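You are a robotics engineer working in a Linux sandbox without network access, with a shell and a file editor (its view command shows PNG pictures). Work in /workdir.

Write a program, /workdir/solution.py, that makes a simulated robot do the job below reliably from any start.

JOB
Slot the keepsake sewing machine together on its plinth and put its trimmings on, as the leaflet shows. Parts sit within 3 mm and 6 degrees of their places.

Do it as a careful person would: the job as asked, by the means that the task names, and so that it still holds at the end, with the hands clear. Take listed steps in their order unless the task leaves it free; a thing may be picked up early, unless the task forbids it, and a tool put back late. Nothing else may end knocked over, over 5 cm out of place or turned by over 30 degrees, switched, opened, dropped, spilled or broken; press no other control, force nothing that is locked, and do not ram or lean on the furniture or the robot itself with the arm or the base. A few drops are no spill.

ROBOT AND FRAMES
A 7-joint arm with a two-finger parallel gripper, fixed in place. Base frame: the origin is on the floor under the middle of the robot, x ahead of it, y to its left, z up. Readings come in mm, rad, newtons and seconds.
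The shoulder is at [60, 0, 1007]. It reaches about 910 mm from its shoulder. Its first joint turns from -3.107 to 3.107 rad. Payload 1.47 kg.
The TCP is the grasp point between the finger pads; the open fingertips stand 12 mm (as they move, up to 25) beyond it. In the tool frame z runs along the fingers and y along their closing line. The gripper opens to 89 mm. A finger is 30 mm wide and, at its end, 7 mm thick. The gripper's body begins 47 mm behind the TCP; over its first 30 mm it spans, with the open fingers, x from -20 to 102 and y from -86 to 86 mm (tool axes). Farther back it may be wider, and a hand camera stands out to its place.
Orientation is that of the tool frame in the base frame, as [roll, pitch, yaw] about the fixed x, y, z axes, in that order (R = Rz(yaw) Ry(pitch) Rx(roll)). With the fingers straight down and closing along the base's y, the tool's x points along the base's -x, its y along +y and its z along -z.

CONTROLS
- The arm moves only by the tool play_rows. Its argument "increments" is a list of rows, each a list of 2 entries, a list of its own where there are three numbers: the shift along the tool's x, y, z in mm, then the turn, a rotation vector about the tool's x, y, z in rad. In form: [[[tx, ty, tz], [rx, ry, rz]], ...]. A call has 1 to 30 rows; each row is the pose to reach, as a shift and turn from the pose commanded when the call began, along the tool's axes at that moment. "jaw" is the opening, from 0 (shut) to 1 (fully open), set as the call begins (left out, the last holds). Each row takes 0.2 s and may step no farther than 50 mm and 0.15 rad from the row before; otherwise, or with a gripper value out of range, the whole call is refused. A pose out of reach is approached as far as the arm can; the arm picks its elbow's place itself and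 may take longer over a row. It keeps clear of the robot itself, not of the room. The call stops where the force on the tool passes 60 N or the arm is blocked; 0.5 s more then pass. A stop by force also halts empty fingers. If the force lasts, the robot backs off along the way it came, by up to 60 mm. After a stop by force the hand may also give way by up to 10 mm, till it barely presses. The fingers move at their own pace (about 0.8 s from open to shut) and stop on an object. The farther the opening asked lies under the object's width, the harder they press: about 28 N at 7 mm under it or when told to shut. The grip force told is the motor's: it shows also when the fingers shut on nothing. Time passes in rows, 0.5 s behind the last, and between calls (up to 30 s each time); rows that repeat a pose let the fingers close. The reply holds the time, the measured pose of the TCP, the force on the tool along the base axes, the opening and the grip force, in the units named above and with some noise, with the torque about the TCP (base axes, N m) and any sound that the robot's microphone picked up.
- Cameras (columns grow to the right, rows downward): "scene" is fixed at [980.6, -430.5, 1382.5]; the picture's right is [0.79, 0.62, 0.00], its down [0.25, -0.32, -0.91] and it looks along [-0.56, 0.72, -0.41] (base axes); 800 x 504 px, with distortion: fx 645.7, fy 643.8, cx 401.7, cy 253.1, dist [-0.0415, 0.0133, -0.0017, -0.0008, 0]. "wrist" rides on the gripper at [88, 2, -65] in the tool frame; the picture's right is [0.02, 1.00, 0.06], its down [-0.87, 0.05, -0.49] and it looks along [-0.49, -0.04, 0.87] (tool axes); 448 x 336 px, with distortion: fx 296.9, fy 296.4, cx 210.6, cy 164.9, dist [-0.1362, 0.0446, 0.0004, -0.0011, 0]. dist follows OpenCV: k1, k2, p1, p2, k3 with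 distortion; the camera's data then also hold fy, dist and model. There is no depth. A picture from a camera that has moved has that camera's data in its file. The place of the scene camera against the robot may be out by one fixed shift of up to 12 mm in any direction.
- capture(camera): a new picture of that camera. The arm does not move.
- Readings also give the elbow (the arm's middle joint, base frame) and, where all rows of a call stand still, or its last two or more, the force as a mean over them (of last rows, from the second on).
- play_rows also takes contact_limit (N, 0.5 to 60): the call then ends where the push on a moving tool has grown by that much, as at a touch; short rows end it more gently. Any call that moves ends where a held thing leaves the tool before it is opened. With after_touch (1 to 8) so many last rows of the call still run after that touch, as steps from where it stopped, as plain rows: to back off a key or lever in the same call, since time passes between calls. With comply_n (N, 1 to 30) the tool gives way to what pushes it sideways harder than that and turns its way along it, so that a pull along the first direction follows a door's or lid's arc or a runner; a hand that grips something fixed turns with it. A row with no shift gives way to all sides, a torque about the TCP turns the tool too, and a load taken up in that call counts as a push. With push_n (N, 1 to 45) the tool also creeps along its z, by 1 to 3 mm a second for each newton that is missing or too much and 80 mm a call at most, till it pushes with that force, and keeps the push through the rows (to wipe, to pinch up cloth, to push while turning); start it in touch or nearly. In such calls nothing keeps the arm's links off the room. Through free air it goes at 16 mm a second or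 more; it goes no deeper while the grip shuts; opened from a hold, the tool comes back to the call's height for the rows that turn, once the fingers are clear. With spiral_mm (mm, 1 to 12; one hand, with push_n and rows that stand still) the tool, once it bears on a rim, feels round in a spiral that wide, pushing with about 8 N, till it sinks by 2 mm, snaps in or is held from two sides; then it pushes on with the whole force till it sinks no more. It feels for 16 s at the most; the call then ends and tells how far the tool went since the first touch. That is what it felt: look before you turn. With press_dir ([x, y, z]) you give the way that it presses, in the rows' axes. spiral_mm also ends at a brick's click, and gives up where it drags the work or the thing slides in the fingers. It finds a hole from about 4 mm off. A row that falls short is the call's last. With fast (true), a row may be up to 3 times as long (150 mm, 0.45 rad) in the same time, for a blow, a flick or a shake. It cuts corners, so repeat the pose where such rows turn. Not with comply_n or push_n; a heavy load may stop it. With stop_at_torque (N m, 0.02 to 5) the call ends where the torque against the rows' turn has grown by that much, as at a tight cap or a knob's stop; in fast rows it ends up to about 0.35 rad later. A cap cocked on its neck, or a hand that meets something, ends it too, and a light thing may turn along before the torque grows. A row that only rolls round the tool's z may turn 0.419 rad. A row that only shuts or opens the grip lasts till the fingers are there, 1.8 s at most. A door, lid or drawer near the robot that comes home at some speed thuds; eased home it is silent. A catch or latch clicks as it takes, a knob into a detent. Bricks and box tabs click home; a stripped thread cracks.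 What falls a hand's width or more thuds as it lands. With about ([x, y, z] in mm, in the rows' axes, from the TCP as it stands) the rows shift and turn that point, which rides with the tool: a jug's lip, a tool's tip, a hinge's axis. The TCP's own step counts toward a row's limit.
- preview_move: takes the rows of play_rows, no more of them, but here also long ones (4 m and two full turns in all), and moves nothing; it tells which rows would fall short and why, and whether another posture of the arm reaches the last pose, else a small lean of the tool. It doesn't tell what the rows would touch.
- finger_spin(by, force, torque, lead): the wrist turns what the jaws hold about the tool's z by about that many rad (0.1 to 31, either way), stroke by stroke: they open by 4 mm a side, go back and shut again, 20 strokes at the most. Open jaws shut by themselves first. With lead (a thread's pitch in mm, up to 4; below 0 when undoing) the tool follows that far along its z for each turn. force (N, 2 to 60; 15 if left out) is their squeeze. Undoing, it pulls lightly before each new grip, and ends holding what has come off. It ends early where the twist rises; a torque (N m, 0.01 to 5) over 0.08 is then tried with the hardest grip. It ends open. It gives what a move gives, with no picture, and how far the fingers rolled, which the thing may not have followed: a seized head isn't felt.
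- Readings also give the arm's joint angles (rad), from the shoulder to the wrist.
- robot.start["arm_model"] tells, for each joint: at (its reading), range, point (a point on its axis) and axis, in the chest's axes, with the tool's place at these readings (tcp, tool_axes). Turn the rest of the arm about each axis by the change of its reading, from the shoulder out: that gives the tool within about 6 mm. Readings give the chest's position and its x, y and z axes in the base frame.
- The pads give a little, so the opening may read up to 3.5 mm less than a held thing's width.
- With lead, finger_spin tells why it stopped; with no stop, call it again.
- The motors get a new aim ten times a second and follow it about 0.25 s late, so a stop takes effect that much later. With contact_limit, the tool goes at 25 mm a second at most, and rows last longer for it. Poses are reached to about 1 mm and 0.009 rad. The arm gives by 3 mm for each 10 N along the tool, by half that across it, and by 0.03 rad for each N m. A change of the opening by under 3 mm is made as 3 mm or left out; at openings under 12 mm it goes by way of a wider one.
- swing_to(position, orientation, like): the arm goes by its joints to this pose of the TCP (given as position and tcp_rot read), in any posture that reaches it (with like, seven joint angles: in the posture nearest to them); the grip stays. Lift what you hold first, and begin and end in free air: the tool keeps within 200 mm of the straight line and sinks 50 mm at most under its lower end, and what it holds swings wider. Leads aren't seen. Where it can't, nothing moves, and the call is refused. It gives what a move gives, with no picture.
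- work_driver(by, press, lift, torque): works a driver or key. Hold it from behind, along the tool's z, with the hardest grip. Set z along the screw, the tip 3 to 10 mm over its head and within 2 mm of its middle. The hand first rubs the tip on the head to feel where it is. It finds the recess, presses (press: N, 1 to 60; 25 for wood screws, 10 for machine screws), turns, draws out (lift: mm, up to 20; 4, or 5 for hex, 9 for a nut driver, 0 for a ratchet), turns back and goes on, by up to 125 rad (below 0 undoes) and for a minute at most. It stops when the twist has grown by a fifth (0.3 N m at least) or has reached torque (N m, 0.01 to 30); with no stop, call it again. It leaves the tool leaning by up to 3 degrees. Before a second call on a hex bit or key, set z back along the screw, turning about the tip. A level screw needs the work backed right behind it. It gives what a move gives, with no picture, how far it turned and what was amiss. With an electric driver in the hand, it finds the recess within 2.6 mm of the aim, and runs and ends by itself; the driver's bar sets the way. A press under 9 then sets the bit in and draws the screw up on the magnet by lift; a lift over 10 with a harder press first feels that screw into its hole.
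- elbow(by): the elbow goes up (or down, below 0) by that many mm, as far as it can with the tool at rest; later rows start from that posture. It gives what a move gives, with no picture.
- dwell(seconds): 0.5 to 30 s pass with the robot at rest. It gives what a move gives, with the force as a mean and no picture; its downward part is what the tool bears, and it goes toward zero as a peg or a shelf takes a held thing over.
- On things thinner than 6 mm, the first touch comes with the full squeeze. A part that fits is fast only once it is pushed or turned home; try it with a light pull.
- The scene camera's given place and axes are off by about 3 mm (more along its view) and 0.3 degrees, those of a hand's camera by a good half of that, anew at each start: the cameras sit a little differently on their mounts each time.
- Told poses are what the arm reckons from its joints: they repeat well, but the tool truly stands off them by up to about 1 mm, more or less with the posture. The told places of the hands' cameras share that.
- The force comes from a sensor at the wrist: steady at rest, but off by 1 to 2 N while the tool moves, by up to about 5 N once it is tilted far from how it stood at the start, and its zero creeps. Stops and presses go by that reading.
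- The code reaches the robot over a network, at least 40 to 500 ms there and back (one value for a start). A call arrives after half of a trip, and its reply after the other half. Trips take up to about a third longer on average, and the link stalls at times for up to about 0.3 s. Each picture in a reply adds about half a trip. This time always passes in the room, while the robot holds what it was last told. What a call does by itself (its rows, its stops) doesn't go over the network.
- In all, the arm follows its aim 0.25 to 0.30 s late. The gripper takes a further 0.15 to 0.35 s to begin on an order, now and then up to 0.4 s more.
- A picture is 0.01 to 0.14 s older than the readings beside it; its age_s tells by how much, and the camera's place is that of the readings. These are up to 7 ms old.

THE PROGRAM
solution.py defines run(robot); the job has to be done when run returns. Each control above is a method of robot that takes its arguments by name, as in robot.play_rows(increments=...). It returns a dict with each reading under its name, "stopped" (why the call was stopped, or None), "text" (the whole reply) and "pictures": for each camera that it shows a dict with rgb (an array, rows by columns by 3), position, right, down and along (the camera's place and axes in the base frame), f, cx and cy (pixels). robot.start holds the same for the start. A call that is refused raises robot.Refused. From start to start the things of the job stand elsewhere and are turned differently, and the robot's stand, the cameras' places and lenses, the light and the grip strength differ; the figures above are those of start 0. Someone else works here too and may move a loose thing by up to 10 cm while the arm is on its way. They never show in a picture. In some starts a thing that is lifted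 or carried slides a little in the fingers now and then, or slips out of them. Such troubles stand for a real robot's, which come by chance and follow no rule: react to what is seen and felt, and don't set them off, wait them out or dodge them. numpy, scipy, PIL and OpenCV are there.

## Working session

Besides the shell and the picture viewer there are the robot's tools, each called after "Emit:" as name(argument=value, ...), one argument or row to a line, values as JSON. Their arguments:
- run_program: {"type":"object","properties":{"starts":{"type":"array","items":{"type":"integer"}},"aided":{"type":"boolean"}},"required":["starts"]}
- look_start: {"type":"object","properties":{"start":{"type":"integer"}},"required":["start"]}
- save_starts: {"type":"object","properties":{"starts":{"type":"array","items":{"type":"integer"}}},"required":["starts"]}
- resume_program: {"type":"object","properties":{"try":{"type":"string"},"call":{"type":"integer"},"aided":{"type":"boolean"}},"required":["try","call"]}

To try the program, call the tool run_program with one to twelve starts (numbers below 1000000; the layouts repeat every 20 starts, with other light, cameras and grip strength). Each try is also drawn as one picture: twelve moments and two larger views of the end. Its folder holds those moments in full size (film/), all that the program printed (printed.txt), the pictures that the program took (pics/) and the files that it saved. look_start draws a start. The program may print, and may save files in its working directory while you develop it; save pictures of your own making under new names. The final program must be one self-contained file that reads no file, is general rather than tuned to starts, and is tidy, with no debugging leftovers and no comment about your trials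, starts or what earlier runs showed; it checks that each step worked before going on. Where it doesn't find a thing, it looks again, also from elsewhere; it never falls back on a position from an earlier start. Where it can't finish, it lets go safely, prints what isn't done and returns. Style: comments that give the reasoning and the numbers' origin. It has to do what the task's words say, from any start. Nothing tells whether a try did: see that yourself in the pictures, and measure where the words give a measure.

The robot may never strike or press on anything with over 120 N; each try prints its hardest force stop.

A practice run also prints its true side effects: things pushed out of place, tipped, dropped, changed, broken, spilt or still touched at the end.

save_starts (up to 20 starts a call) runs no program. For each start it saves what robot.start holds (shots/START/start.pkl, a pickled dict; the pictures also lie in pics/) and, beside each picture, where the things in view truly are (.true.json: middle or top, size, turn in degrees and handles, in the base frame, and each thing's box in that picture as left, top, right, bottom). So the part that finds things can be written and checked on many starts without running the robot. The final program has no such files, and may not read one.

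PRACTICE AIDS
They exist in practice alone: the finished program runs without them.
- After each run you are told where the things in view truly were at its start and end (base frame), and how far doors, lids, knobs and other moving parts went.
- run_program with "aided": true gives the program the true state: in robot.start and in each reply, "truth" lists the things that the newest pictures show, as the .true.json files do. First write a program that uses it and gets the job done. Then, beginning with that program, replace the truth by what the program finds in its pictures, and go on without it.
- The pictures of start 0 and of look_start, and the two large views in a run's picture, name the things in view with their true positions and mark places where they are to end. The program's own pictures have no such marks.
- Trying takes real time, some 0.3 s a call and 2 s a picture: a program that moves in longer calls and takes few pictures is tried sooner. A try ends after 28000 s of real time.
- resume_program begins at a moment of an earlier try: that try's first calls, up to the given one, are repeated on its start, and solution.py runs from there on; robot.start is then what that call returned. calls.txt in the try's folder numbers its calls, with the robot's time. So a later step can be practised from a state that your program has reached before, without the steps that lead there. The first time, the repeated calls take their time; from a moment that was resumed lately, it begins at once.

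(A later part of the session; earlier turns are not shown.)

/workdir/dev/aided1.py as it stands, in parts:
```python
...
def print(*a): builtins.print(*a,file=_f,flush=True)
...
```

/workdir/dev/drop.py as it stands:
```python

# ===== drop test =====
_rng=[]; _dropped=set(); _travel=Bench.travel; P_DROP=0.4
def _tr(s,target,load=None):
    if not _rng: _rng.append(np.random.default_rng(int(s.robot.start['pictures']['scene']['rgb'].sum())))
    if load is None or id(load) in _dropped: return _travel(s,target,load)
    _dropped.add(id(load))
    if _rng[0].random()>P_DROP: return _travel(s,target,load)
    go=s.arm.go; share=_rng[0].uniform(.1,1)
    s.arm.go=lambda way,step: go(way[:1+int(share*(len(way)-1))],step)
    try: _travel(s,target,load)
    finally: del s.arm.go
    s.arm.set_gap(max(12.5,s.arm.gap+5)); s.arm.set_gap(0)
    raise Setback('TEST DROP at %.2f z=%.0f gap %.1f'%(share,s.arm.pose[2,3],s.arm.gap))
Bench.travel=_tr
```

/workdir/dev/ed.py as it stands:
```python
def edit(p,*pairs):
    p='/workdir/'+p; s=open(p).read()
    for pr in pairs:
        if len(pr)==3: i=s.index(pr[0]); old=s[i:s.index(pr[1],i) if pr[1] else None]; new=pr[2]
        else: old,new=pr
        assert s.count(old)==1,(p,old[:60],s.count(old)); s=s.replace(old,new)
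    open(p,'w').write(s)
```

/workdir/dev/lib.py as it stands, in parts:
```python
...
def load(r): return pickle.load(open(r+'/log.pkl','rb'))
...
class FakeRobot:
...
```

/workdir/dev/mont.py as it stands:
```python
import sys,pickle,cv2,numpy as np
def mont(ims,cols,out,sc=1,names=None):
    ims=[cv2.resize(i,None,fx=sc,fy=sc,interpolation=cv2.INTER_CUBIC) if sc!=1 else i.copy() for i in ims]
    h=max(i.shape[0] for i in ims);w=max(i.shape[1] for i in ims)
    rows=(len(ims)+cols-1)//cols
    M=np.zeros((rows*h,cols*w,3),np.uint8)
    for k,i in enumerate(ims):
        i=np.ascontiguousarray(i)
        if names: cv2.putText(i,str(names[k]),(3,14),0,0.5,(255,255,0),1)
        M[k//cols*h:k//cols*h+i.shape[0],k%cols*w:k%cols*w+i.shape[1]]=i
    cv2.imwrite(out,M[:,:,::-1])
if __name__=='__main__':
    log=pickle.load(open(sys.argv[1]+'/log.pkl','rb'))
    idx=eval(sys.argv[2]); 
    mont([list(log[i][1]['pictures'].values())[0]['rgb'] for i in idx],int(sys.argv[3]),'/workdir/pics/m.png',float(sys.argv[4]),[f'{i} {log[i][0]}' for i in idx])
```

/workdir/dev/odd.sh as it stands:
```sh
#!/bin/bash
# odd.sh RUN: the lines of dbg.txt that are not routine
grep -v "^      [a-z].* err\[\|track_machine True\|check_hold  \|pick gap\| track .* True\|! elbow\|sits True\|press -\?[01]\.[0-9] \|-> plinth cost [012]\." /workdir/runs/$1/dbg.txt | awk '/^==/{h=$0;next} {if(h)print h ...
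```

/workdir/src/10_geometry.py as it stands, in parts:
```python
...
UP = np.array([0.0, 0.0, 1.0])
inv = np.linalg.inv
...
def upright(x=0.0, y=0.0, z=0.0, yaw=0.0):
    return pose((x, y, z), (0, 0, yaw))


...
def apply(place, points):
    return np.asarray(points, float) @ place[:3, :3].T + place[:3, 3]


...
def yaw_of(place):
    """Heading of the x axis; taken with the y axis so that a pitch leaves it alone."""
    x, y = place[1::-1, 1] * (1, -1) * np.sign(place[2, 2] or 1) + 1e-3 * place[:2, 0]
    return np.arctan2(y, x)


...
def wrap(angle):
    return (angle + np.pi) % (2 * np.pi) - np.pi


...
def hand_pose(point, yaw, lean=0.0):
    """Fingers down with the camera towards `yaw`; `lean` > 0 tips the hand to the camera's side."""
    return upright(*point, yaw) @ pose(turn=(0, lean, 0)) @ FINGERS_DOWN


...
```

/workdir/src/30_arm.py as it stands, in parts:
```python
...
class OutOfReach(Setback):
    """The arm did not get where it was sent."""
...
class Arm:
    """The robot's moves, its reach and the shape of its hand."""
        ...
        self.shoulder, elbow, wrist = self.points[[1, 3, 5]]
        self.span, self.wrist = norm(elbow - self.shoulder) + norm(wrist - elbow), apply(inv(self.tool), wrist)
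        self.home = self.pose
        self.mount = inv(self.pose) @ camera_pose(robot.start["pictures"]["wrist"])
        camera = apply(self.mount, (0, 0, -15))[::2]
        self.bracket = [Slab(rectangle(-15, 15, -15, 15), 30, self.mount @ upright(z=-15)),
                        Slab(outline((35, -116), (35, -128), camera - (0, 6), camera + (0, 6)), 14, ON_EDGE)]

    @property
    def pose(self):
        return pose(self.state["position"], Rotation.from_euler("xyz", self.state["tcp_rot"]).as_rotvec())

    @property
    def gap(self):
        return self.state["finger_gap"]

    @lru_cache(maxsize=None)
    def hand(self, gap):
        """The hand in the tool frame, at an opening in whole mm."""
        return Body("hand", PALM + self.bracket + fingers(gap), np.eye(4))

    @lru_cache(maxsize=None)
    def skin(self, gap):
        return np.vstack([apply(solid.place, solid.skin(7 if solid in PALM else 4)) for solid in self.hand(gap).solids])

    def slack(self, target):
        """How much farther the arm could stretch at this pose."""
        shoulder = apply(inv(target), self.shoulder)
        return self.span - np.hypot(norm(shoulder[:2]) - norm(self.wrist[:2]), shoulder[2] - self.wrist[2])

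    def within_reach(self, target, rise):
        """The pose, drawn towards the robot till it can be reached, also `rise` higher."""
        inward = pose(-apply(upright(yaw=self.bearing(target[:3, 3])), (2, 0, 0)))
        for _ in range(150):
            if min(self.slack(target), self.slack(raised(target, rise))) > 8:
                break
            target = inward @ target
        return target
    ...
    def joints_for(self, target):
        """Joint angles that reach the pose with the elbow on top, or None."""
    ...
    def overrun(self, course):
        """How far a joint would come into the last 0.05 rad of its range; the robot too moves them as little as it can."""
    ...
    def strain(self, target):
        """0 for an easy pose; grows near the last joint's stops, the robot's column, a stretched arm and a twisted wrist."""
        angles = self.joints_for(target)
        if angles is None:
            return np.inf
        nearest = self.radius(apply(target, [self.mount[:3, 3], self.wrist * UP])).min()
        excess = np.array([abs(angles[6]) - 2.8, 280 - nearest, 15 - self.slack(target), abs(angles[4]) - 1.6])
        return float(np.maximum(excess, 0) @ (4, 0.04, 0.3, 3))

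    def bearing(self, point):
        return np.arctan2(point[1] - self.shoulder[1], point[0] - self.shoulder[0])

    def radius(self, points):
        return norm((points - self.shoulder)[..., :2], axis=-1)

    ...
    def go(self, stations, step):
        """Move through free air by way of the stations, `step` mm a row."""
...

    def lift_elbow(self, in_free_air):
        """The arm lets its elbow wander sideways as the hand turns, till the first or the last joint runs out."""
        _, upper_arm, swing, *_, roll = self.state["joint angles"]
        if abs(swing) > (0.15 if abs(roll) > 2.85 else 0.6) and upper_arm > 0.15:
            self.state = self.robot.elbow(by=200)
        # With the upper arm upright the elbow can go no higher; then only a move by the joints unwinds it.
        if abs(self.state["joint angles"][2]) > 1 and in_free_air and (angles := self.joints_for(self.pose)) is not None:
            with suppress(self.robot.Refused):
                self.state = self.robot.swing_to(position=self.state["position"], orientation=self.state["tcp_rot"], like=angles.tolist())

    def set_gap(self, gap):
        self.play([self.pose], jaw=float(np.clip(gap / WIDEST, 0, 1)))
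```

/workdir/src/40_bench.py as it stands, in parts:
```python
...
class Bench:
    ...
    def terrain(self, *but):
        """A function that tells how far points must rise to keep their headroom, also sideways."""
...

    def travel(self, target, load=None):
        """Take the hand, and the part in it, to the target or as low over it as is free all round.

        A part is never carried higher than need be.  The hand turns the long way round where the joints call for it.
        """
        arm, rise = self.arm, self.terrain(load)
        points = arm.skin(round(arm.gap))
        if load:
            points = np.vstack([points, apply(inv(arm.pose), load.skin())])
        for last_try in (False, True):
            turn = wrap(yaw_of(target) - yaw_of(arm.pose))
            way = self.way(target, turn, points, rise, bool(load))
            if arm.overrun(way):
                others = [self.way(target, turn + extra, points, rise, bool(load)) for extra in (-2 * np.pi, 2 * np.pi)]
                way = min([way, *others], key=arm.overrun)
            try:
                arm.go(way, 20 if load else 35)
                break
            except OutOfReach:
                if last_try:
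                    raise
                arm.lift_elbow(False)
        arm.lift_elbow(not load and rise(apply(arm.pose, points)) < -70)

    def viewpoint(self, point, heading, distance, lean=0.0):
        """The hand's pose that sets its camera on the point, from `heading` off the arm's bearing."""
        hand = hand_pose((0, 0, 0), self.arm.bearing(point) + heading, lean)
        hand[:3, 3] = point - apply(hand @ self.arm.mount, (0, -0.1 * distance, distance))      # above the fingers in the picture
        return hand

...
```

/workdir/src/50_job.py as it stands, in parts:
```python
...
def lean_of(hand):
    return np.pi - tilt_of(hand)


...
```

Emit:
run_program(
  starts=[42,43,44,45,47,51,53,54],
  aided=true,
)

```text
start 42: the program ran to its end; ended at 1951 s after 670 calls; force stops 0; side effects: keep wheel on the floor; picture: runs/016_start42/film.png
truly, at the start (base frame, mm): slotted plinth middle [411.0, 382.0, 747.0], turned -35.0 degrees; machine side middle [263.0, 517.0, 785.0], turned -55.0 degrees; machine side middle [224.0, 489.0, 785.0], turned -55.0 degrees; pink head plate middle [155.0, 501.0, 757.0], turned 125.0 degrees; hand wheel middle [202.0, 433.0, 760.0], turned 125.0 degrees; heart sign middle [137.0, 437.0, 758.0], turned 125.0 degrees; spool deck middle [556.0, 314.0, 744.0], turned 16.0 degrees; yellow miniature spool middle [274.0, 291.0, 744.0], turned -101.0 degrees; purple miniature spool middle [562.0, 163.0, 744.0], turned -83.0 degrees; pink pincushion middle [458.0, 210.0, 746.0], turned -158.0 degrees; silver thimble middle [434.0, 460.0, 743.0], turned 60.0 degrees; keepsake leaflet middle [500.0, 563.0, 881.0], turned -33.0 degrees; grey parts stand middle [198.0, 480.0, 741.0], turned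 -55.0 degrees; grey rest middle [535.0, 241.0, 740.0], turned -88.0 degrees; small cream petal ring middle [31.0, 528.0, 742.0], turned 36.0 degrees; leaf spray middle [109.0, 633.0, 739.0], turned -33.0 degrees
truly, at the end (base frame, mm): slotted plinth middle [409.0, 380.0, 747.0], turned -35.0 degrees; machine side middle [416.0, 378.0, 785.0], turned -35.0 degrees; machine side middle [429.0, 397.0, 785.0], turned -35.0 degrees; pink head plate middle [381.0, 416.0, 824.0], turned 56.0 degrees; heart sign middle [139.0, 438.0, 758.0], turned 125.0 degrees; spool deck middle [556.0, 314.0, 744.0], turned 16.0 degrees; yellow miniature spool middle [274.0, 291.0, 744.0], turned -101.0 degrees; purple miniature spool middle [562.0, 163.0, 744.0], turned -83.0 degrees; pink pincushion middle [458.0, 210.0, 746.0], turned -158.0 degrees; silver thimble middle [434.0, 460.0, 743.0], turned 60.0 degrees; keepsake leaflet middle [500.0, 563.0, 881.0], turned -33.0 degrees; grey parts stand middle [200.0, 481.0, 741.0], turned -55.0 degrees; grey rest middle [535.0, 241.0, 740.0], turned -88.0 degrees; small cream petal ring middle [31.0, 528.0, 742.0], turned 36.0 degrees; leaf spray middle [109.0, 633.0, 739.0], turned -33.0 degrees
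Looking again: TEST DROP at 0.59 z=936 gap 0.0.
Looking again: TEST DROP at 0.78 z=910 gap 0.0.
Looking again: the hand wheel is not where it was.
Looking again: no grip reaches the hand wheel.
Looking again: no grip reaches the hand wheel.
Looking again: the hand wheel is nowhere to be seen.
Looking again: no grip reaches the hand wheel.
Looking again: no grip reaches the hand wheel.
Looking again: no grip reaches the hand wheel.
Stopped: the hand wheel could not be put in its place.  Not done: hand wheel, spool deck, yellow spool, purple spool, thimble, pincushion, heart sign.

start 43: the program ran to its end; ended at 1093 s after 691 calls; force stops 0; side effects: none; picture: runs/016_start43/film.png
truly, at the start (base frame, mm): slotted plinth middle [417.0, 404.0, 745.0], turned -48.0 degrees; machine side middle [268.0, 558.0, 782.0], turned -49.0 degrees; machine side middle [233.0, 528.0, 782.0], turned -49.0 degrees; pink head plate middle [165.0, 532.0, 755.0], turned 131.0 degrees; hand wheel middle [217.0, 471.0, 758.0], turned 131.0 degrees; heart sign middle [154.0, 469.0, 755.0], turned 131.0 degrees; spool deck middle [594.0, 320.0, 742.0], turned -14.0 degrees; yellow miniature spool middle [273.0, 374.0, 742.0], turned -171.0 degrees; purple miniature spool middle [516.0, 230.0, 742.0], turned -110.0 degrees; pink pincushion middle [537.0, 347.0, 744.0], turned 125.0 degrees; silver thimble middle [425.0, 514.0, 741.0], turned 48.0 degrees; grey parts stand middle [209.0, 516.0, 739.0], turned -49.0 degrees; small cream petal ring middle [65.0, 551.0, 739.0], turned 37.0 degrees; large red petal ring middle [-7.0, 596.0, 741.0], turned -9.0 degrees; leaf spray middle [142.0, 656.0, 738.0], turned -32.0 degrees; small purple petal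 ring middle [46.0, 687.0, 740.0], turned 14.0 degrees
truly, at the end (base frame, mm): slotted plinth middle [419.0, 405.0, 745.0], turned -48.0 degrees; machine side middle [425.0, 401.0, 782.0], turned -48.0 degrees; machine side middle [442.0, 416.0, 782.0], turned -48.0 degrees; pink head plate middle [400.0, 445.0, 820.0], turned 42.0 degrees; hand wheel middle [471.0, 367.0, 813.0], turned 42.0 degrees; heart sign middle [154.0, 469.0, 755.0], turned 130.0 degrees; spool deck middle [594.0, 320.0, 742.0], turned -14.0 degrees; yellow miniature spool middle [273.0, 374.0, 742.0], turned -171.0 degrees; purple miniature spool middle [516.0, 230.0, 742.0], turned -110.0 degrees; pink pincushion middle [537.0, 347.0, 744.0], turned 125.0 degrees; silver thimble middle [425.0, 514.0, 741.0], turned 48.0 degrees; grey parts stand middle [209.0, 516.0, 739.0], turned -50.0 degrees; small cream petal ring middle [65.0, 551.0, 739.0], turned 37.0 degrees; large red petal ring middle [-7.0, 596.0, 741.0], turned -9.0 degrees; leaf spray middle [142.0, 656.0, 738.0], turned -32.0 degrees; small purple petal ring middle [46.0, 687.0, 740.0], turned 14.0 degrees
Looking again: the arm fell short.
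Looking again: the arm fell short.
Looking again: the arm fell short.
Looking again: no grip reaches the spool deck.
Looking again: the arm fell short.
Looking again: no grip reaches the spool deck.
Looking again: no grip reaches the spool deck.
Looking again: the arm fell short.
Stopped: the spool deck could not be put in its place.  Not done: spool deck, yellow spool, purple spool, thimble, pincushion, heart sign.

start 44: the program ran to its end; ended at 942 s after 378 calls; force stops 0; side effects: none; picture: runs/016_start44/film.png
truly, at the start (base frame, mm): slotted plinth middle [397.0, 411.0, 745.0], turned 135.0 degrees; machine side middle [177.0, 572.0, 783.0], turned -7.0 degrees; machine side middle [171.0, 525.0, 783.0], turned -7.0 degrees; pink head plate middle [118.0, 482.0, 755.0], turned 173.0 degrees; hand wheel middle [198.0, 472.0, 758.0], turned 173.0 degrees; heart sign middle [153.0, 428.0, 756.0], turned 173.0 degrees; spool deck middle [393.0, 199.0, 742.0], turned -39.0 degrees; yellow miniature spool middle [416.0, 290.0, 742.0], turned -35.0 degrees; purple miniature spool middle [248.0, 282.0, 742.0], turned -45.0 degrees; pink pincushion middle [292.0, 339.0, 744.0], turned -157.0 degrees; silver thimble middle [326.0, 284.0, 742.0], turned 57.0 degrees; grey rest middle [581.0, 338.0, 738.0], turned 12.0 degrees; keepsake leaflet middle [483.0, 555.0, 865.0], turned -34.0 degrees
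truly, at the end (base frame, mm): slotted plinth middle [397.0, 411.0, 745.0], turned 135.0 degrees; machine side middle [175.0, 577.0, 783.0], turned -5.0 degrees; machine side middle [175.0, 574.0, 793.0], turned -5.0 degrees; pink head plate middle [118.0, 480.0, 755.0], turned 175.0 degrees; hand wheel middle [198.0, 472.0, 758.0], turned 175.0 degrees; heart sign middle [155.0, 427.0, 756.0], turned 175.0 degrees; spool deck middle [393.0, 199.0, 742.0], turned -39.0 degrees; yellow miniature spool middle [416.0, 290.0, 742.0], turned -35.0 degrees; purple miniature spool middle [248.0, 282.0, 742.0], turned -45.0 degrees; pink pincushion middle [292.0, 339.0, 744.0], turned -157.0 degrees; silver thimble middle [326.0, 284.0, 742.0], turned 57.0 degrees; grey rest middle [581.0, 338.0, 738.0], turned 12.0 degrees; keepsake leaflet middle [483.0, 555.0, 865.0], turned -34.0 degrees
Looking again: TEST DROP at 0.15 z=857 gap 3.5.
Looking again: the arm fell short.
Looking again: the fingers missed the side.
Looking again: the fingers missed the side.
Looking again: the fingers missed the side.
Looking again: the fingers missed the side.
Looking again: the fingers missed the side.
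Looking again: the fingers missed the side.
Stopped: the side could not be put in its place.  Not done: side, side, head plate, hand wheel, spool deck, yellow spool, purple spool, thimble, pincushion, heart sign.

start 45: the program ran to its end; ended at 1874 s after 1038 calls; force stops 0; side effects: none; picture: runs/016_start45/film.png
truly, at the start (base frame, mm): slotted plinth middle [554.0, 261.0, 762.0], turned -103.0 degrees; machine side middle [482.0, 458.0, 799.0], turned -43.0 degrees; machine side middle [450.0, 424.0, 799.0], turned -43.0 degrees; pink head plate middle [382.0, 421.0, 772.0], turned 137.0 degrees; hand wheel middle [440.0, 366.0, 775.0], turned 137.0 degrees; heart sign middle [378.0, 357.0, 772.0], turned 137.0 degrees; spool deck middle [618.0, 9.0, 759.0], turned 43.0 degrees; yellow miniature spool middle [690.0, 271.0, 759.0], turned 173.0 degrees; purple miniature spool middle [543.0, 98.0, 759.0], turned 22.0 degrees; pink pincushion middle [585.0, 76.0, 761.0], turned -36.0 degrees; silver thimble middle [668.0, 137.0, 758.0], turned -168.0 degrees; grey parts stand middle [427.0, 410.0, 756.0], turned -43.0 degrees
truly, at the end (base frame, mm): slotted plinth middle [553.0, 258.0, 762.0], turned -104.0 degrees; machine side middle [554.0, 252.0, 799.0], turned -104.0 degrees; machine side middle [576.0, 246.0, 799.0], turned -104.0 degrees; pink head plate middle [577.0, 297.0, 837.0], turned 166.0 degrees; hand wheel middle [551.0, 195.0, 831.0], turned -14.0 degrees; heart sign middle [594.0, 91.0, 750.0], turned -115.0 degrees; spool deck middle [561.0, 236.0, 850.0], turned 76.0 degrees; yellow miniature spool middle [565.0, 250.0, 854.0], turned 169.0 degrees; purple miniature spool middle [558.0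, 223.0, 854.0], turned 53.0 degrees; pink pincushion middle [542.0, 319.0, 776.0], turned -104.0 degrees; silver thimble middle [514.0, 210.0, 773.0], turned -91.0 degrees; grey parts stand middle [428.0, 410.0, 756.0], turned -43.0 degrees
Looking again: TEST DROP at 0.21 z=841 gap 0.0.
Looking again: stopped in row 7: the held thing left the tool; the commanded pose is now the measured one.
Looking again: the hand wheel is nowhere to be seen.
Looking again: TEST DROP at 0.80 z=904 gap 0.0.
Looking again: TEST DROP at 0.55 z=909 gap 0.0.
Looking again: stopped in row 7: the held thing left the tool; the commanded pose is now the measured one.
Looking again: TEST DROP at 0.26 z=823 gap 0.0.
Stopped: the heart sign could not be put in its place.  Not done: heart sign.

start 47: the program ran to its end; ended at 1791 s after 912 calls; force stops 0; side effects: none; picture: runs/016_start47/film.png
truly, at the start (base frame, mm): slotted plinth middle [544.0, 398.0, 754.0], turned -52.0 degrees; machine side middle [382.0, 543.0, 792.0], turned -53.0 degrees; machine side middle [344.0, 515.0, 792.0], turned -53.0 degrees; pink head plate middle [274.0, 524.0, 764.0], turned 127.0 degrees; hand wheel middle [323.0, 457.0, 767.0], turned 127.0 degrees; heart sign middle [258.0, 459.0, 765.0], turned 127.0 degrees; spool deck middle [716.0, 220.0, 751.0], turned 24.0 degrees; yellow miniature spool middle [614.0, 261.0, 751.0], turned -129.0 degrees; purple miniature spool middle [421.0, 319.0, 751.0], turned 119.0 degrees; pink pincushion middle [680.0, 321.0, 753.0], turned 138.0 degrees; silver thimble middle [338.0, 376.0, 750.0], turned 114.0 degrees; small cream petal ring middle [172.0, 578.0, 748.0], turned 24.0 degrees; large red petal ring middle [112.0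, 639.0, 749.0], turned -22.0 degrees; grey parts stand middle [318.0, 504.0, 748.0], turned -53.0 degrees
truly, at the end (base frame, mm): slotted plinth middle [547.0, 395.0, 754.0], turned -51.0 degrees; machine side middle [553.0, 391.0, 792.0], turned -51.0 degrees; machine side middle [571.0, 406.0, 792.0], turned -51.0 degrees; pink head plate middle [530.0, 438.0, 831.0], turned -141.0 degrees; hand wheel middle [598.0, 354.0, 825.0], turned 39.0 degrees; heart sign middle [258.0, 459.0, 765.0], turned 127.0 degrees; spool deck middle [571.0, 387.0, 845.0], turned -51.0 degrees; yellow miniature spool middle [562.0, 399.0, 848.0], turned 166.0 degrees; purple miniature spool middle [580.0, 377.0, 848.0], turned 105.0 degrees; pink pincushion middle [537.0, 374.0, 771.0], turned 41.0 degrees; silver thimble middle [563.0, 334.0, 766.0], turned 72.0 degrees; small cream petal ring middle [172.0, 578.0, 748.0], turned 24.0 degrees; large red petal ring middle [112.0, 639.0, 749.0], turned -22.0 degrees; grey parts stand middle [318.0, 504.0, 748.0], turned -53.0 degrees
Looking again: TEST DROP at 0.84 z=871 gap 4.0.
Looking again: TEST DROP at 0.75 z=916 gap 0.0.
Looking again: TEST DROP at 0.48 z=891 gap 0.0.
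Looking again: the fingers met something beside the yellow spool.
Looking again: the fingers met something beside the yellow spool.
Looking again: TEST DROP at 0.46 z=817 gap 0.0.
Looking again: the purple spool is not where it was.
Looking again: TEST DROP at 0.18 z=803 gap 0.0.
Looking again: TEST DROP at 0.99 z=895 gap 0.0.
Looking again: no grip reaches the pincushion.
Looking again: no grip reaches the pincushion.
Looking again: no grip reaches the pincushion.
Looking again: no grip reaches the pincushion.
Looking again: no grip reaches the pincushion.
Looking again: no grip reaches the pincushion.
Looking again: no grip reaches the pincushion.
Stopped: the pincushion could not be put in its place.  Not done: pincushion, heart sign.

start 51: the program ran to its end; ended at 1885 s after 959 calls; force stops 0; side effects: keep sign was dropped, not set down; picture: runs/016_start51/film.png
truly, at the start (base frame, mm): slotted plinth middle [434.0, 332.0, 758.0], turned 130.0 degrees; machine side middle [307.0, 517.0, 797.0], turned -39.0 degrees; machine side middle [277.0, 480.0, 797.0], turned -39.0 degrees; pink head plate middle [271.0, 419.0, 769.0], turned -39.0 degrees; hand wheel middle [207.0, 471.0, 772.0], turned -39.0 degrees; heart sign middle [208.0, 405.0, 769.0], turned 141.0 degrees; spool deck middle [478.0, 164.0, 755.0], turned 77.0 degrees; yellow miniature spool middle [303.0, 264.0, 755.0], turned -22.0 degrees; purple miniature spool middle [396.0, 147.0, 755.0], turned 52.0 degrees; pink pincushion middle [631.0, 208.0, 757.0], turned 33.0 degrees; silver thimble middle [380.0, 230.0, 755.0], turned 54.0 degrees; grey rest middle [564.0, 185.0, 753.0], turned -65.0 degrees; keepsake leaflet middle [518.0, 474.0, 892.0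], turned -47.0 degrees; grey parts stand middle [255.0, 463.0, 752.0], turned -39.0 degrees
truly, at the end (base frame, mm): slotted plinth middle [434.0, 331.0, 758.0], turned 130.0 degrees; machine side middle [428.0, 335.0, 797.0], turned 130.0 degrees; machine side middle [411.0, 320.0, 797.0], turned 130.0 degrees; pink head plate middle [452.0, 289.0, 836.0], turned -140.0 degrees; hand wheel middle [383.0, 372.0, 829.0], turned 40.0 degrees; heart sign middle [437.0, 358.0, 780.0], turned -63.0 degrees; spool deck middle [411.0, 339.0, 849.0], turned 130.0 degrees; yellow miniature spool middle [419.0, 328.0, 853.0], turned -65.0 degrees; purple miniature spool middle [401.0, 349.0, 853.0], turned 30.0 degrees; pink pincushion middle [491.0, 305.0, 773.0], turned 10.0 degrees; silver thimble middle [418.0, 393.0, 770.0], turned -70.0 degrees; grey rest middle [564.0, 185.0, 753.0], turned -65.0 degrees; keepsake leaflet middle [520.0, 477.0, 892.0], turned -46.0 degrees; grey parts stand middle [255.0, 463.0, 752.0], turned -39.0 degrees
Looking again: TEST DROP at 0.96 z=946 gap 0.0.
Looking again: TEST DROP at 0.32 z=832 gap 0.0.
Looking again: TEST DROP at 0.72 z=841 gap 0.0.
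Looking again: TEST DROP at 0.21 z=850 gap 0.0.
Looking again: TEST DROP at 0.56 z=860 gap 0.0.
Looking again: TEST DROP at 0.93 z=907 gap 0.0.
Looking again: the heart sign is not where it was.
Looking again: the heart sign is not where it was.
Looking again: the heart sign is not where it was.
Looking again: the heart sign is not where it was.
Looking again: the heart sign is not where it was.
Looking again: the heart sign is not where it was.
Looking again: the heart sign is not where it was.
Stopped: the heart sign could not be put in its place.  Not done: heart sign.

start 53: the program ran to its end; ended at 1015 s after 624 calls; force stops 0; side effects: none; picture: runs/016_start53/film.png
truly, at the start (base frame, mm): slotted plinth middle [411.0, 223.0, 763.0], turned 42.0 degrees; machine side middle [243.0, 475.0, 803.0], turned -42.0 degrees; machine side middle [210.0, 438.0, 803.0], turned -42.0 degrees; pink head plate middle [138.0, 433.0, 774.0], turned 138.0 degrees; hand wheel middle [201.0, 376.0, 777.0], turned 138.0 degrees; heart sign middle [135.0, 366.0, 775.0], turned 138.0 degrees; spool deck middle [543.0, 151.0, 761.0], turned 5.0 degrees; yellow miniature spool middle [451.0, 117.0, 761.0], turned 56.0 degrees; purple miniature spool middle [458.0, 63.0, 761.0], turned -42.0 degrees; pink pincushion middle [311.0, 384.0, 763.0], turned 146.0 degrees; silver thimble middle [398.0, 355.0, 760.0], turned -27.0 degrees; grey parts stand middle [187.0, 422.0, 758.0], turned -42.0 degrees; small cream petal ring middle [31.0, 489.0, 758.0], turned 29.0 degrees; leaf spray middle [121.0, 584.0, 755.0], turned -40.0 degrees; large red petal ring middle [-35.0, 543.0, 759.0], turned -17.0 degrees; small purple petal ring middle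 [29.0, 627.0, 757.0], turned 6.0 degrees
truly, at the end (base frame, mm): slotted plinth middle [412.0, 225.0, 763.0], turned 41.0 degrees; machine side middle [416.0, 232.0, 803.0], turned 42.0 degrees; machine side middle [400.0, 249.0, 803.0], turned 42.0 degrees; pink head plate middle [369.0, 206.0, 843.0], turned 132.0 degrees; hand wheel middle [452.0, 279.0, 836.0], turned 131.0 degrees; heart sign middle [434.0, 200.0, 775.0], turned -139.0 degrees; spool deck middle [419.0, 250.0, 857.0], turned 42.0 degrees; yellow miniature spool middle [408.0, 241.0, 861.0], turned 47.0 degrees; purple miniature spool middle [430.0, 260.0, 861.0], turned -69.0 degrees; pink pincushion middle [385.0, 166.0, 778.0], turned -138.0 degrees; silver thimble middle [475.0, 244.0, 776.0], turned 98.0 degrees; grey parts stand middle [186.0, 422.0, 758.0], turned -42.0 degrees; small cream petal ring middle [31.0, 489.0, 758.0], turned 29.0 degrees; leaf spray middle [121.0, 584.0, 755.0], turned -40.0 degrees; large red petal ring middle [-35.0, 543.0, 759.0], turned -17.0 degrees; small purple petal ring middle [29.0, 627.0, 757.0], turned 6.0 degrees
Looking again: TEST DROP at 0.61 z=886 gap 0.0.
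Looking again: TEST DROP at 0.51 z=887 gap 0.0.
Looking again: stopped in row 4: the held thing left the tool; the commanded pose is now the measured one.
Looking again: TEST DROP at 0.92 z=911 gap 0.0.
Looking again: TEST DROP at 0.14 z=824 gap 0.0.
Looking again: TEST DROP at 0.56 z=828 gap 0.0.

start 54: the program ran to its end; ended at 1335 s after 808 calls; force stops 0; side effects: none; picture: runs/016_start54/film.png
truly, at the start (base frame, mm): slotted plinth middle [491.0, 361.0, 758.0], turned -93.0 degrees; machine side middle [317.0, 558.0, 798.0], turned -31.0 degrees; machine side middle [292.0, 517.0, 798.0], turned -31.0 degrees; pink head plate middle [223.0, 498.0, 769.0], turned 149.0 degrees; hand wheel middle [295.0, 455.0, 772.0], turned 149.0 degrees; heart sign middle [233.0, 432.0, 769.0], turned 149.0 degrees; spool deck middle [619.0, 326.0, 763.0], turned 73.0 degrees; yellow miniature spool middle [367.0, 306.0, 755.0], turned 75.0 degrees; purple miniature spool middle [540.0, 177.0, 755.0], turned 18.0 degrees; pink pincushion middle [372.0, 449.0, 758.0], turned -125.0 degrees; silver thimble middle [578.0, 243.0, 755.0], turned -146.0 degrees; grey parts stand middle [272.0, 497.0, 752.0], turned -31.0 degrees; keepsake leaflet middle [549.0, 573.0, 897.0], turned -34.0 degrees; grey rest middle [594.0, 325.0, 750.0], turned -77.0 degrees; small cream petal ring middle [80.0, 550.0, 753.0], turned 35.0 degrees
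truly, at the end (base frame, mm): slotted plinth middle [489.0, 361.0, 758.0], turned -93.0 degrees; machine side middle [491.0, 355.0, 798.0], turned -93.0 degrees; machine side middle [514.0, 354.0, 798.0], turned -93.0 degrees; pink head plate middle [505.0, 405.0, 837.0], turned 177.0 degrees; hand wheel middle [500.0, 296.0, 830.0], turned 177.0 degrees; heart sign middle [457.0, 363.0, 769.0], turned 87.0 degrees; spool deck middle [502.0, 339.0, 850.0], turned 87.0 degrees; yellow miniature spool middle [502.0, 354.0, 854.0], turned 161.0 degrees; purple miniature spool middle [502.0, 325.0, 854.0], turned 93.0 degrees; pink pincushion middle [466.0, 421.0, 773.0], turned -129.0 degrees; silver thimble middle [460.0, 305.0, 770.0], turned -17.0 degrees; grey parts stand middle [272.0, 497.0, 752.0], turned -31.0 degrees; keepsake leaflet middle [549.0, 573.0, 897.0], turned -34.0 degrees; grey rest middle [594.0, 323.0, 750.0], turned -77.0 degrees; small cream petal ring middle [80.0, 550.0, 753.0], turned 35.0 degrees
Looking again: TEST DROP at 0.76 z=875 gap 4.0.
Looking again: TEST DROP at 0.71 z=865 gap 0.0.
Looking again: TEST DROP at 0.77 z=894 gap 0.0.
Looking again: TEST DROP at 0.55 z=844 gap 0.0.
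Looking again: the arm fell short.
Looking again: the arm fell short.
Looking again: the fingers missed the purple spool.
Looking again: TEST DROP at 0.20 z=820 gap 0.0.
```

```bash
cd /workdir; dev/odd.sh 016_start43 230 | head -30
```

```text
  [e0 p12] survey level 730.0 scale 0.928 [0.51, 0.82, 0.88, 0.58, 0.52, 0.5, 0.43, 0.39, 0.69, 0.61, 0.53, 0.55, 0.55, 0.68, 0.45] err[-0.8 -0.4 -1.2] t0/0 
== side t=121 real=184 [ 1.   0.4 -0.2  1.8  0.1  0.9  1.6]
  [e10 p20] transfer side -> plinth cost 3.3 w32 open42 lean 0.63 room 4.0 (15s)
== spool deck t=268 real=356 [ 1.   1.1 -0.7  0.8 -2.5 -1.4  2.9]
     ! play_rows ['out of reach, approached as far as the arm can: row 4 (row 4: joint 6 at its end (1 is at the shoulder); short by 12.0 mm and 0.052 rad)'] None z=854
  SETBACK the arm fell short
     ! play_rows ['out of reach, approached as far as the arm can: row 1 (row 1: the arm is stretched; short by 10.0 mm and 0.052 rad)'] None z=847
  SETBACK the arm fell short
     ! play_rows ['out of reach, approached as far as the arm can: row 1 (row 1: the arm is stretched; short by 29.0 mm and 0.052 rad)'] None z=845
  SETBACK the arm fell short
     ! play_rows ['out of reach, approached as far as the arm can: row 1 (row 1: the arm is stretched; short by 33.0 mm and 0.07 rad)'] None z=844
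  SETBACK the arm fell short
     ! play_rows ['out of reach, approached as far as the arm can: row 5 (row 5: joint 6 at its end (1 is at the shoulder); short by 8.0 mm and 0.0 rad)'] None z=875
  SETBACK the arm fell short
     ! play_rows ['out of reach, approached as far as the arm can: row 2 (row 2: joint 6 at its end (1 is at the shoulder); short by 12.0 mm and 0.0 rad)'] None z=898
  SETBACK the arm fell short
     ! play_rows ['out of reach, approached as far as the arm can: row 11 (row 11: joint 6 at its end (1 is at the shoulder); short by 6.0 mm and 0.052 rad)'] None z=916
  SETBACK the arm fell short
     ! play_rows ['out of reach, approached as far as the arm can: row 1 (row 1: joint 6 at its end (1 is at the shoulder); short by 4.0 mm and 0.035 rad)'] None z=918
  SETBACK the arm fell short
     ! play_rows ['out of reach, approached as far as the arm can: row 5 (row 5: joint 6 at its end (1 is at the shoulder); short by 8.0 mm and 0.122 rad)'] None z=925
  SETBACK the arm fell short
     ! play_rows ["out of reach, approached as far as the arm can: row 16 (row 16: the arm would meet the robot's body; short by 12.0 mm and 0.087 rad)"] None z=978
  SETBACK the arm fell short
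     ! play_rows ['out of reach, approached as far as the arm can: row 18 (row 18: joint 5, 6 at its end (1 is at the shoulder); short by 13.0 mm and 0.087 rad)'] None z=983
  SETBACK the arm fell short
     ! play_rows ['out of reach, approached as far as the arm can: row 1 (row 1: joint 5, 6 at its end (1 is at the shoulder); short by 17.0 mm and 0.105 rad)'] None z=982
  SETBACK the arm fell short
     ! play_rows ['out of reach, approached as far as the arm can: row 19 (row 19: the arm is stretched; short by 7.0 mm and 0.052 rad)'] None z=981
  SETBACK the arm fell short
```

```bash
cd /workdir/dev; cat > q1.py <<'E'
from lib import *
E=pickle.load(open('/workdir/runs/%s/events.pkl'%sys.argv[1],'rb')); log=load('/workdir/runs/'+sys.argv[1]); arm=Arm(FakeRobot(log[0][1]))
last=None
for e in range(int(sys.argv[2]),int(sys.argv[3])):
    ev=E[e]; arm.state=ev['state']; q=np.array(ev['state']['joint angles'])
    if last is None or abs(q-last).max()>.05: print(e,ev['tag'],q,'slack %.0f lean %.2f'%(arm.slack(arm.pose),lean_of(arm.pose)),arm.joints_for(arm.pose))
    last=q
print(arm.ranges.T)
E
python q1.py 016_start43 18 48; for r in ../runs/01[456]*; do grep "^== " $r/dbg.txt | sed 's/.*\[//; s/\]//' | awk -v r=$r '$6<0.15||$5>1.3||$5<-1.3{print r,$0}'; done
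```

```text
18 track_machine [ 1.59  0.43 -1.02  2.49 -0.99 -0.43  1.06] slack 353 lean 0.62 [ 0.84  0.23  0.    2.61  0.2  -0.32 -0.11]
21 track [ 1.58  1.01 -0.49  1.   -2.7  -1.23  2.01] slack 178 lean 0.01 [ 1.38  0.41  0.    1.92  0.    0.81 -0.9 ]
22 check_hold [ 1.09  1.22 -1.01  0.49 -2.22 -1.63  3.08] slack 146 lean 0.00 [ 0.92  0.35  0.    1.77 -0.    1.02  0.18]
24 check_hold [ 1.13  1.25 -1.11  0.57 -2.13 -1.62  3.03] slack 148 lean 0.01 [0.92 0.38 0.   1.78 0.   0.99 0.18]
30 track [ 1.53  0.79 -0.5   1.37 -2.75 -1.08  1.85] slack 222 lean 0.00 [ 1.25  0.27  0.    2.11  0.    0.77 -1.01]
31 check_hold [ 0.88  1.02 -0.48  0.73 -2.73 -1.45  2.96] slack 155 lean 0.00 [ 0.73  0.32  0.    1.82  0.    1.   -0.01]
33 check_hold [ 0.93  1.02 -0.58  0.81 -2.64 -1.4   2.92] slack 161 lean 0.01 [ 0.73  0.34  0.    1.84 -0.    0.95  0.  ]
35 sits [ 0.95  1.05 -0.71  0.8  -2.53 -1.44  2.87] slack 159 lean 0.01 [ 0.73  0.33  0.    1.84 -0.    0.96 -0.01]
39 take_stock [ 0.76  1.24 -0.95  0.41 -2.25 -1.62  2.39] slack 147 lean 0.03 [ 0.63  0.36  0.    1.78  0.    0.97 -0.55]
40 track_machine [ 0.73  1.13 -1.15  0.54 -1.71 -1.4   2.19] slack 149 lean 0.55 [ 0.59  0.33  0.    1.77  0.5   0.63 -0.94]
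[[-3.05 -2.02 -3.05 -0.05 -3.05 -1.66 -3.05]
 [ 3.05  2.06  3.05  3.16  3.05  3.11  3.05]]
../runs/016_start42  0.4  0.2  0.4  2.5  0.6  0.  -0.8
../runs/016_start43  1.6  0.4 -1.   2.5 -1.  -0.4  1.1
../runs/016_start43  1.1  1.2 -1.1  0.6 -2.1 -1.6  3. 
../runs/016_start43  1.   1.1 -0.7  0.8 -2.5 -1.4  2.9
```

```bash
cd /workdir/dev; grep -n "def hand_pose" -A8 ../src/10_geometry.py; cat > e1.py <<'E'
from ed import edit
edit('src/30_arm.py',
('''        """0 for an easy pose;''','    def bearing',
'''        """0 for an easy pose; grows near the last joint's stops, the robot's column, a stretched arm, and a twisted or straight wrist."""
        angles = self.joints_for(target)
        if angles is None:
            return np.inf
        nearest = self.radius(apply(target, [self.mount[:3, 3], self.wrist * UP])).min()
        excess = [abs(angles[6]) - 2.8, 280 - nearest, 15 - self.slack(target), abs(angles[4]) - 1.6, min(0.5, 0.3 - angles[5])]
        return float(np.maximum(excess, 0) @ (4, 0.04, 0.3, 3, 2))

'''),
("    def lift_elbow(self","    def set_gap",
'''    @property
    def flipped(self):
        """Coming through its straight line, the wrist may have turned over; so it reaches little."""
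        *_, twist, bend, _ = self.state["joint angles"]
        return abs(twist) > 1.8 and bend < 0

    def unwind(self):
        """Take the usual posture by a move of the joints; the hand strays on the way."""
        if (angles := self.joints_for(self.pose)) is not None:
            with suppress(self.robot.Refused):
                self.state = self.robot.swing_to(position=self.state["position"], orientation=self.state["tcp_rot"], like=angles.tolist())

    def lift_elbow(self, in_free_air):
        """The arm lets its elbow wander sideways as the hand turns, till the first or the last joint runs out."""
        _, upper_arm, swing, *_, roll = self.state["joint angles"]
        if abs(swing) > (0.15 if abs(roll) > 2.85 else 0.6) and upper_arm > 0.15:
            self.state = self.robot.elbow(by=200)
        # With the upper arm upright the elbow can go no higher.
        if abs(self.state["joint angles"][2]) > 1 and in_free_air and not self.flipped:
            self.unwind()

'''))
edit('src/40_bench.py',
("    def travel(self","    def viewpoint",
'''    def cross(self, target, points, rise, low):
        """Go over the terrain, with the hand turning the long way round where the joints call for it.  False if it falls short."""
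        arm = self.arm
        turn = wrap(yaw_of(target) - yaw_of(arm.pose))
        way = self.way(target, turn, points, rise, low)
        if arm.overrun(way):
            way = min([way] + [self.way(target, turn + extra, points, rise, low) for extra in (-2 * np.pi, 2 * np.pi)], key=arm.overrun)
        there = False
        with suppress(OutOfReach):
            arm.go(way, 20 if low else 35)
            there = True
        arm.lift_elbow(not low and rise(apply(arm.pose, points)) < -70)
        return there

    def travel(self, target, load=None):
        """Take the hand, and the part in it, to the target or as low over it as is free all round.

        A part is never carried higher than need be.
        """
        arm, rise = self.arm, self.terrain(load)
        points = arm.skin(round(arm.gap))
        if load:
            points = np.vstack([points, apply(inv(arm.pose), load.skin())])
        if self.cross(target, points, rise, bool(load)) and (load or not arm.flipped):
            return
        if arm.flipped:       # turning it back swings the hand by up to 200 mm, so that is done high up and far from the wall
            bearing = arm.bearing(arm.pose[:3, 3])
            self.cross(hand_pose(apply(upright(*arm.shoulder[:2], self.level, bearing), (380, 0, 350)), bearing), points, rise, False)
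            arm.unwind()
        if not self.cross(target, points, rise, bool(load)):
            raise OutOfReach("the arm fell short")

'''))
E
python e1.py; cd ..; grep -n "26[0-9]\.[0-9] s" runs/016_start43/calls.txt | tail -2; dev/odd.sh 016_start54 200 | sed -n '/purple/,$p' | head -32
```

```text
79:def hand_pose(point, yaw, lean=0.0):
80-    """Fingers down with the camera towards `yaw`; `lean` > 0 tips the hand to the camera's side."""
81-    return upright(*point, yaw) @ pose(turn=(0, lean, 0)) @ FINGERS_DOWN
82-
83-
84-# --------------------------------------------------------------------- solids
85-
86-def outline(*corners):
87-    """Polygon from (x, y) corners; (x, y, r) rounds a right-angled corner."""
151:151 268.0 s capture
152:152 268.3 s capture
== purple spool t=910 real=1192 [ 0.6  0.9  0.4  1.  -0.6  1.8 -0.5]
  SETBACK the fingers missed the purple spool
  [e162 p151] take_stock lost: (27s)
  [e170 p154] identify purple spool [551. 235. 760.] 0.52 [0.1, 0.45, 0.03, 0.52] err[0.1 0.4 0.5] t0/0
  [e169 p154] hunt purple spool err[ 0.1  0.4 -0.7] t0/0 (11s)
== thimble t=1015 real=1281 [ 0.8  0.3 -0.2  1.8  0.1  1.  -0.7]
  SETBACK TEST DROP at 0.20 z=820 gap 0.0
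  [e183 p170] take_stock lost: thimble (34s)
  [e190 p173] identify thimble [558. 252. 760.] 0.29 [0.23, 0.36, 0.26, 0.29] err[-55.6  53.8   4.5] t50/90 (28s)
  [e191 p176] identify thimble [649. 265. 749.] 0.38 [0.17, 0.26, 0.2, 0.21] err[-0.4  0.3  1.4] t92/90 (39s)
  [e189 p176] hunt thimble err[-0.4  0.3 -0.4] t90/90 (90s)
  [e192 p176] transfer thimble -> plinth None
  [e193 p176] transfer thimble -> table None
  [e194 p176] transfer thimble -> table cost 2.7 w17 open27 lean 0.00 room 3.1
  [e200 p185] identify thimble [375. 321. 760.] 0.41 [0.18, 0.41, 0.18, 0.39] err[-0.4  0.6 -0.4] t2/0 (24s)
  [e199 p185] hunt thimble err[-0.4  0.6 -1.1] t0/0 (33s)
== pincushion t=1243 real=1581 [ 0.   0.3  0.7  2.1 -0.3  0.8 -2.2]
     feel 5 short 1.2 [0.4, -0.7, -0.2]
  [e215 p199] check_hold SLID [0.31, 0.35] [-0.7  0.1  1.7 -0. ] err[ 0.7  0.4 -0.1] t0/0
== heart sign t=1281 real=1619 [ 0.5  0.5  0.4  1.8 -0.5  0.8 -1.8]
END t=1335 real=1683 built 10
```

```bash
cd /workdir; dev/odd.sh 016_start42 170 | head -34; echo; dev/odd.sh 016_start54 200 | sed -n '/yellow/,/purple/p' | head -20
```

```text
  [e0 p12] survey level 732.6 scale 0.954 [0.72, 0.75, 0.89, 0.5, 0.48, 0.47, 0.5, 0.45, 0.69, 0.63, 0.46, 0.5, 0.58, 0.57, 0.45] err[ 1.   0.6 -0.1] t0/0 
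== side t=124 real=185 [ 0.5  0.4  0.4  1.9 -0.2  0.9  1.5]
     ! play_rows ['heard: thud'] None z=936
  SETBACK TEST DROP at 0.59 z=936 gap 0.0
  [e13 p28] take_stock lost: side (22s)
  [e26 p31] identify side [352. 439. 749.] 0.26 [0.15, 0.08, 0.26, 0.28] err[-16.2  15.6  -1.8] t93/93 (233s)
  [e27 p34] identify side [321. 376. 762.] 0.69 [0.22, 0.31, 0.16, 0.69] err[0.3 0.  0.3] t93/93 (25s)
  [e25 p34] hunt side err[0.3 0.  0.3] t93/93 (288s)
  [e28 p34] transfer side -> plinth None
  [e29 p34] transfer side -> parts stand cost 5.6 w32 open42 lean 0.84 room 4.0
  [e37 p43] identify side [218. 502. 749.] 0.44 [0.44, 0.14, 0.11, 0.15] err[-0.5  0.7  0.6] t1/1 (59s)
  [e36 p43] hunt side err[-0.5  0.7  0.6] t1/1 (69s)
     TRUTH moved slotted plinth [-2. -2.  0.] tilt 0
== hand wheel t=443 real=800 [ 1.   0.3 -0.1  1.9  0.   1.  -0.1]
     ! play_rows ['heard: thud'] None z=910
  SETBACK TEST DROP at 0.78 z=910 gap 0.0
  [e59 p67] take_stock lost: hand wheel (31s)
  [e70 p70] identify hand wheel [408. 372. 749.] 0.16 [0.07, 0.16, 0.08, 0.12] err[ -26.9 -275.   756.9] t93/175 (80s)
  [e71 p73] identify hand wheel [479. 368. 750.] 0.11 [0.06, 0.12, 0.09, 0.24] err[ 103.7 -329.9  742.1] t7/175 (87s)
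  [e72 p76] identify hand wheel [338. 392. 750.] 0.26 [0.11, 0.19, 0.26, 0.21] err[ -26.2 -247.1  822.1] t91/175 (92s)
  [e73 p79] identify hand wheel [563. 320. 738.] 0.11 [0.04, 0.16, 0.09, 0.15] err[  95.3 -322.9  743.3] t7/175 (59s)
  [e74 p82] identify hand wheel [ 29. 524. 738.] 0.19 [0.07, 0.19, 0.09, 0.15] err[-326.5 -213.   769.3] t86/175 (28s)
  [e69 p82] hunt hand wheel err[ -26.2 -247.1  822.1] t91/175 (440s)
  [e75 p82] transfer hand wheel -> plinth cost 7.2 w4 open14 lean 1.11 room 4.0 (9s)
  [e77 p84] track hand wheel False 0.13 err[ -26.2 -247.1  822.1] t91/175
  SETBACK the hand wheel is not where it was
  [e78 p90] take_stock lost: hand wheel (26s)
  [e89 p93] identify hand wheel [427. 399. 749.] 0.23 [0.16, 0.11, 0.16, 0.23] err[ -73.6 -228.1  797.5] t70/175 (107s)
  [e90 p96] identify hand wheel [413. 347. 762.] 0.24 [0.1, 0.24, 0.12, 0.2] err[ -75.7 -242.2  744.2] t58/175 (94s)
  [e91 p99] identify hand wheel [479. 368. 750.] 0.10 [0.03, 0.08, 0.12, 0.1] err[ 103.9 -329.8  742.3] t6/175 (47s)
  [e92 p102] identify hand wheel [371. 380. 786.] 0.21 [0.14, 0.13, 0.21, 0.15] err[ -25.5 -280.4  738.8] t82/175 (88s)
  [e93 p105] identify hand wheel [326. 440. 798.] 0.23 [0.15, 0.21, 0.13, 0.17] err[ -48.5 -252.6  738.9] t8/175 (72s)
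  [e94 p108] identify hand wheel [551. 308. 738.] 0.11 [0.05, 0.14, 0.09, 0.31] err[ 167.6 -251.7  737.6] t4/175 (69s)
  [e95 p111] identify hand wheel [ 29. 524. 738.] 0.21 [0.21, 0.09, 0.17, 0.14] err[-311.9 -202.3  754.9] t8/175 (59s)

== yellow spool t=585 real=827 [ 1.   0.4 -0.4  1.8  0.2  1.1  0.6]
  SETBACK TEST DROP at 0.55 z=844 gap 0.0
  [e106 p102] take_stock lost: yellow spool (30s)
  [e115 p105] identify yellow spool [434. 330. 760.] 0.54 [0.03, 0.02, 0.05, 0.54] err[0.1 0.5 0.6] t91/90
  [e114 p105] hunt yellow spool err[ 0.1  0.5 -0.5] t90/90 (15s)
  [e116 p105] transfer yellow spool -> plinth cost 4.7 w17 open27 lean 1.10 room 4.0 (18s)
     ! play_rows ['out of reach, approached as far as the arm can: row 21 (row 21: joint 7 at its end (1 is at the shoulder); short by 3.0 mm and 0.14 rad)'] None z=832
  SETBACK the arm fell short
     ! play_rows ['out of reach, approached as far as the arm can: row 1 (row 1: joint 7 at its end (1 is at the shoulder); short by 3.0 mm and 0.122 rad)'] None z=832
  SETBACK the arm fell short
     ! play_rows ['out of reach, approached as far as the arm can: row 1 (row 1: joint 7 at its end (1 is at the shoulder); short by 4.0 mm and 0.122 rad)'] None z=832
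  SETBACK the arm fell short
     ! play_rows ['out of reach, approached as far as the arm can: row 1 (row 1: joint 7 at its end (1 is at the shoulder); short by 4.0 mm and 0.122 rad)'] None z=832
  SETBACK the arm fell short
  [e118 p112] take_stock lost: yellow spool (29s)
  [e127 p115] identify yellow spool [416. 331. 760.] 0.49 [0.01, 0.07, 0.03, 0.49] err[0.4 0.6 0.7] t89/90
  [e126 p115] hunt yellow spool err[ 0.4  0.6 -0.5] t90/90 (13s)
  [e128 p115] transfer yellow spool -> plinth cost 4.7 w17 open27 lean 1.10 room 4.0 (22s)
     ! play_rows ['out of reach, approached as far as the arm can: row 17 (row 17: joint 7 at its end (1 is at the shoulder); short by 3.0 mm and 0.14 rad)'] None z=837
  SETBACK the arm fell short
```

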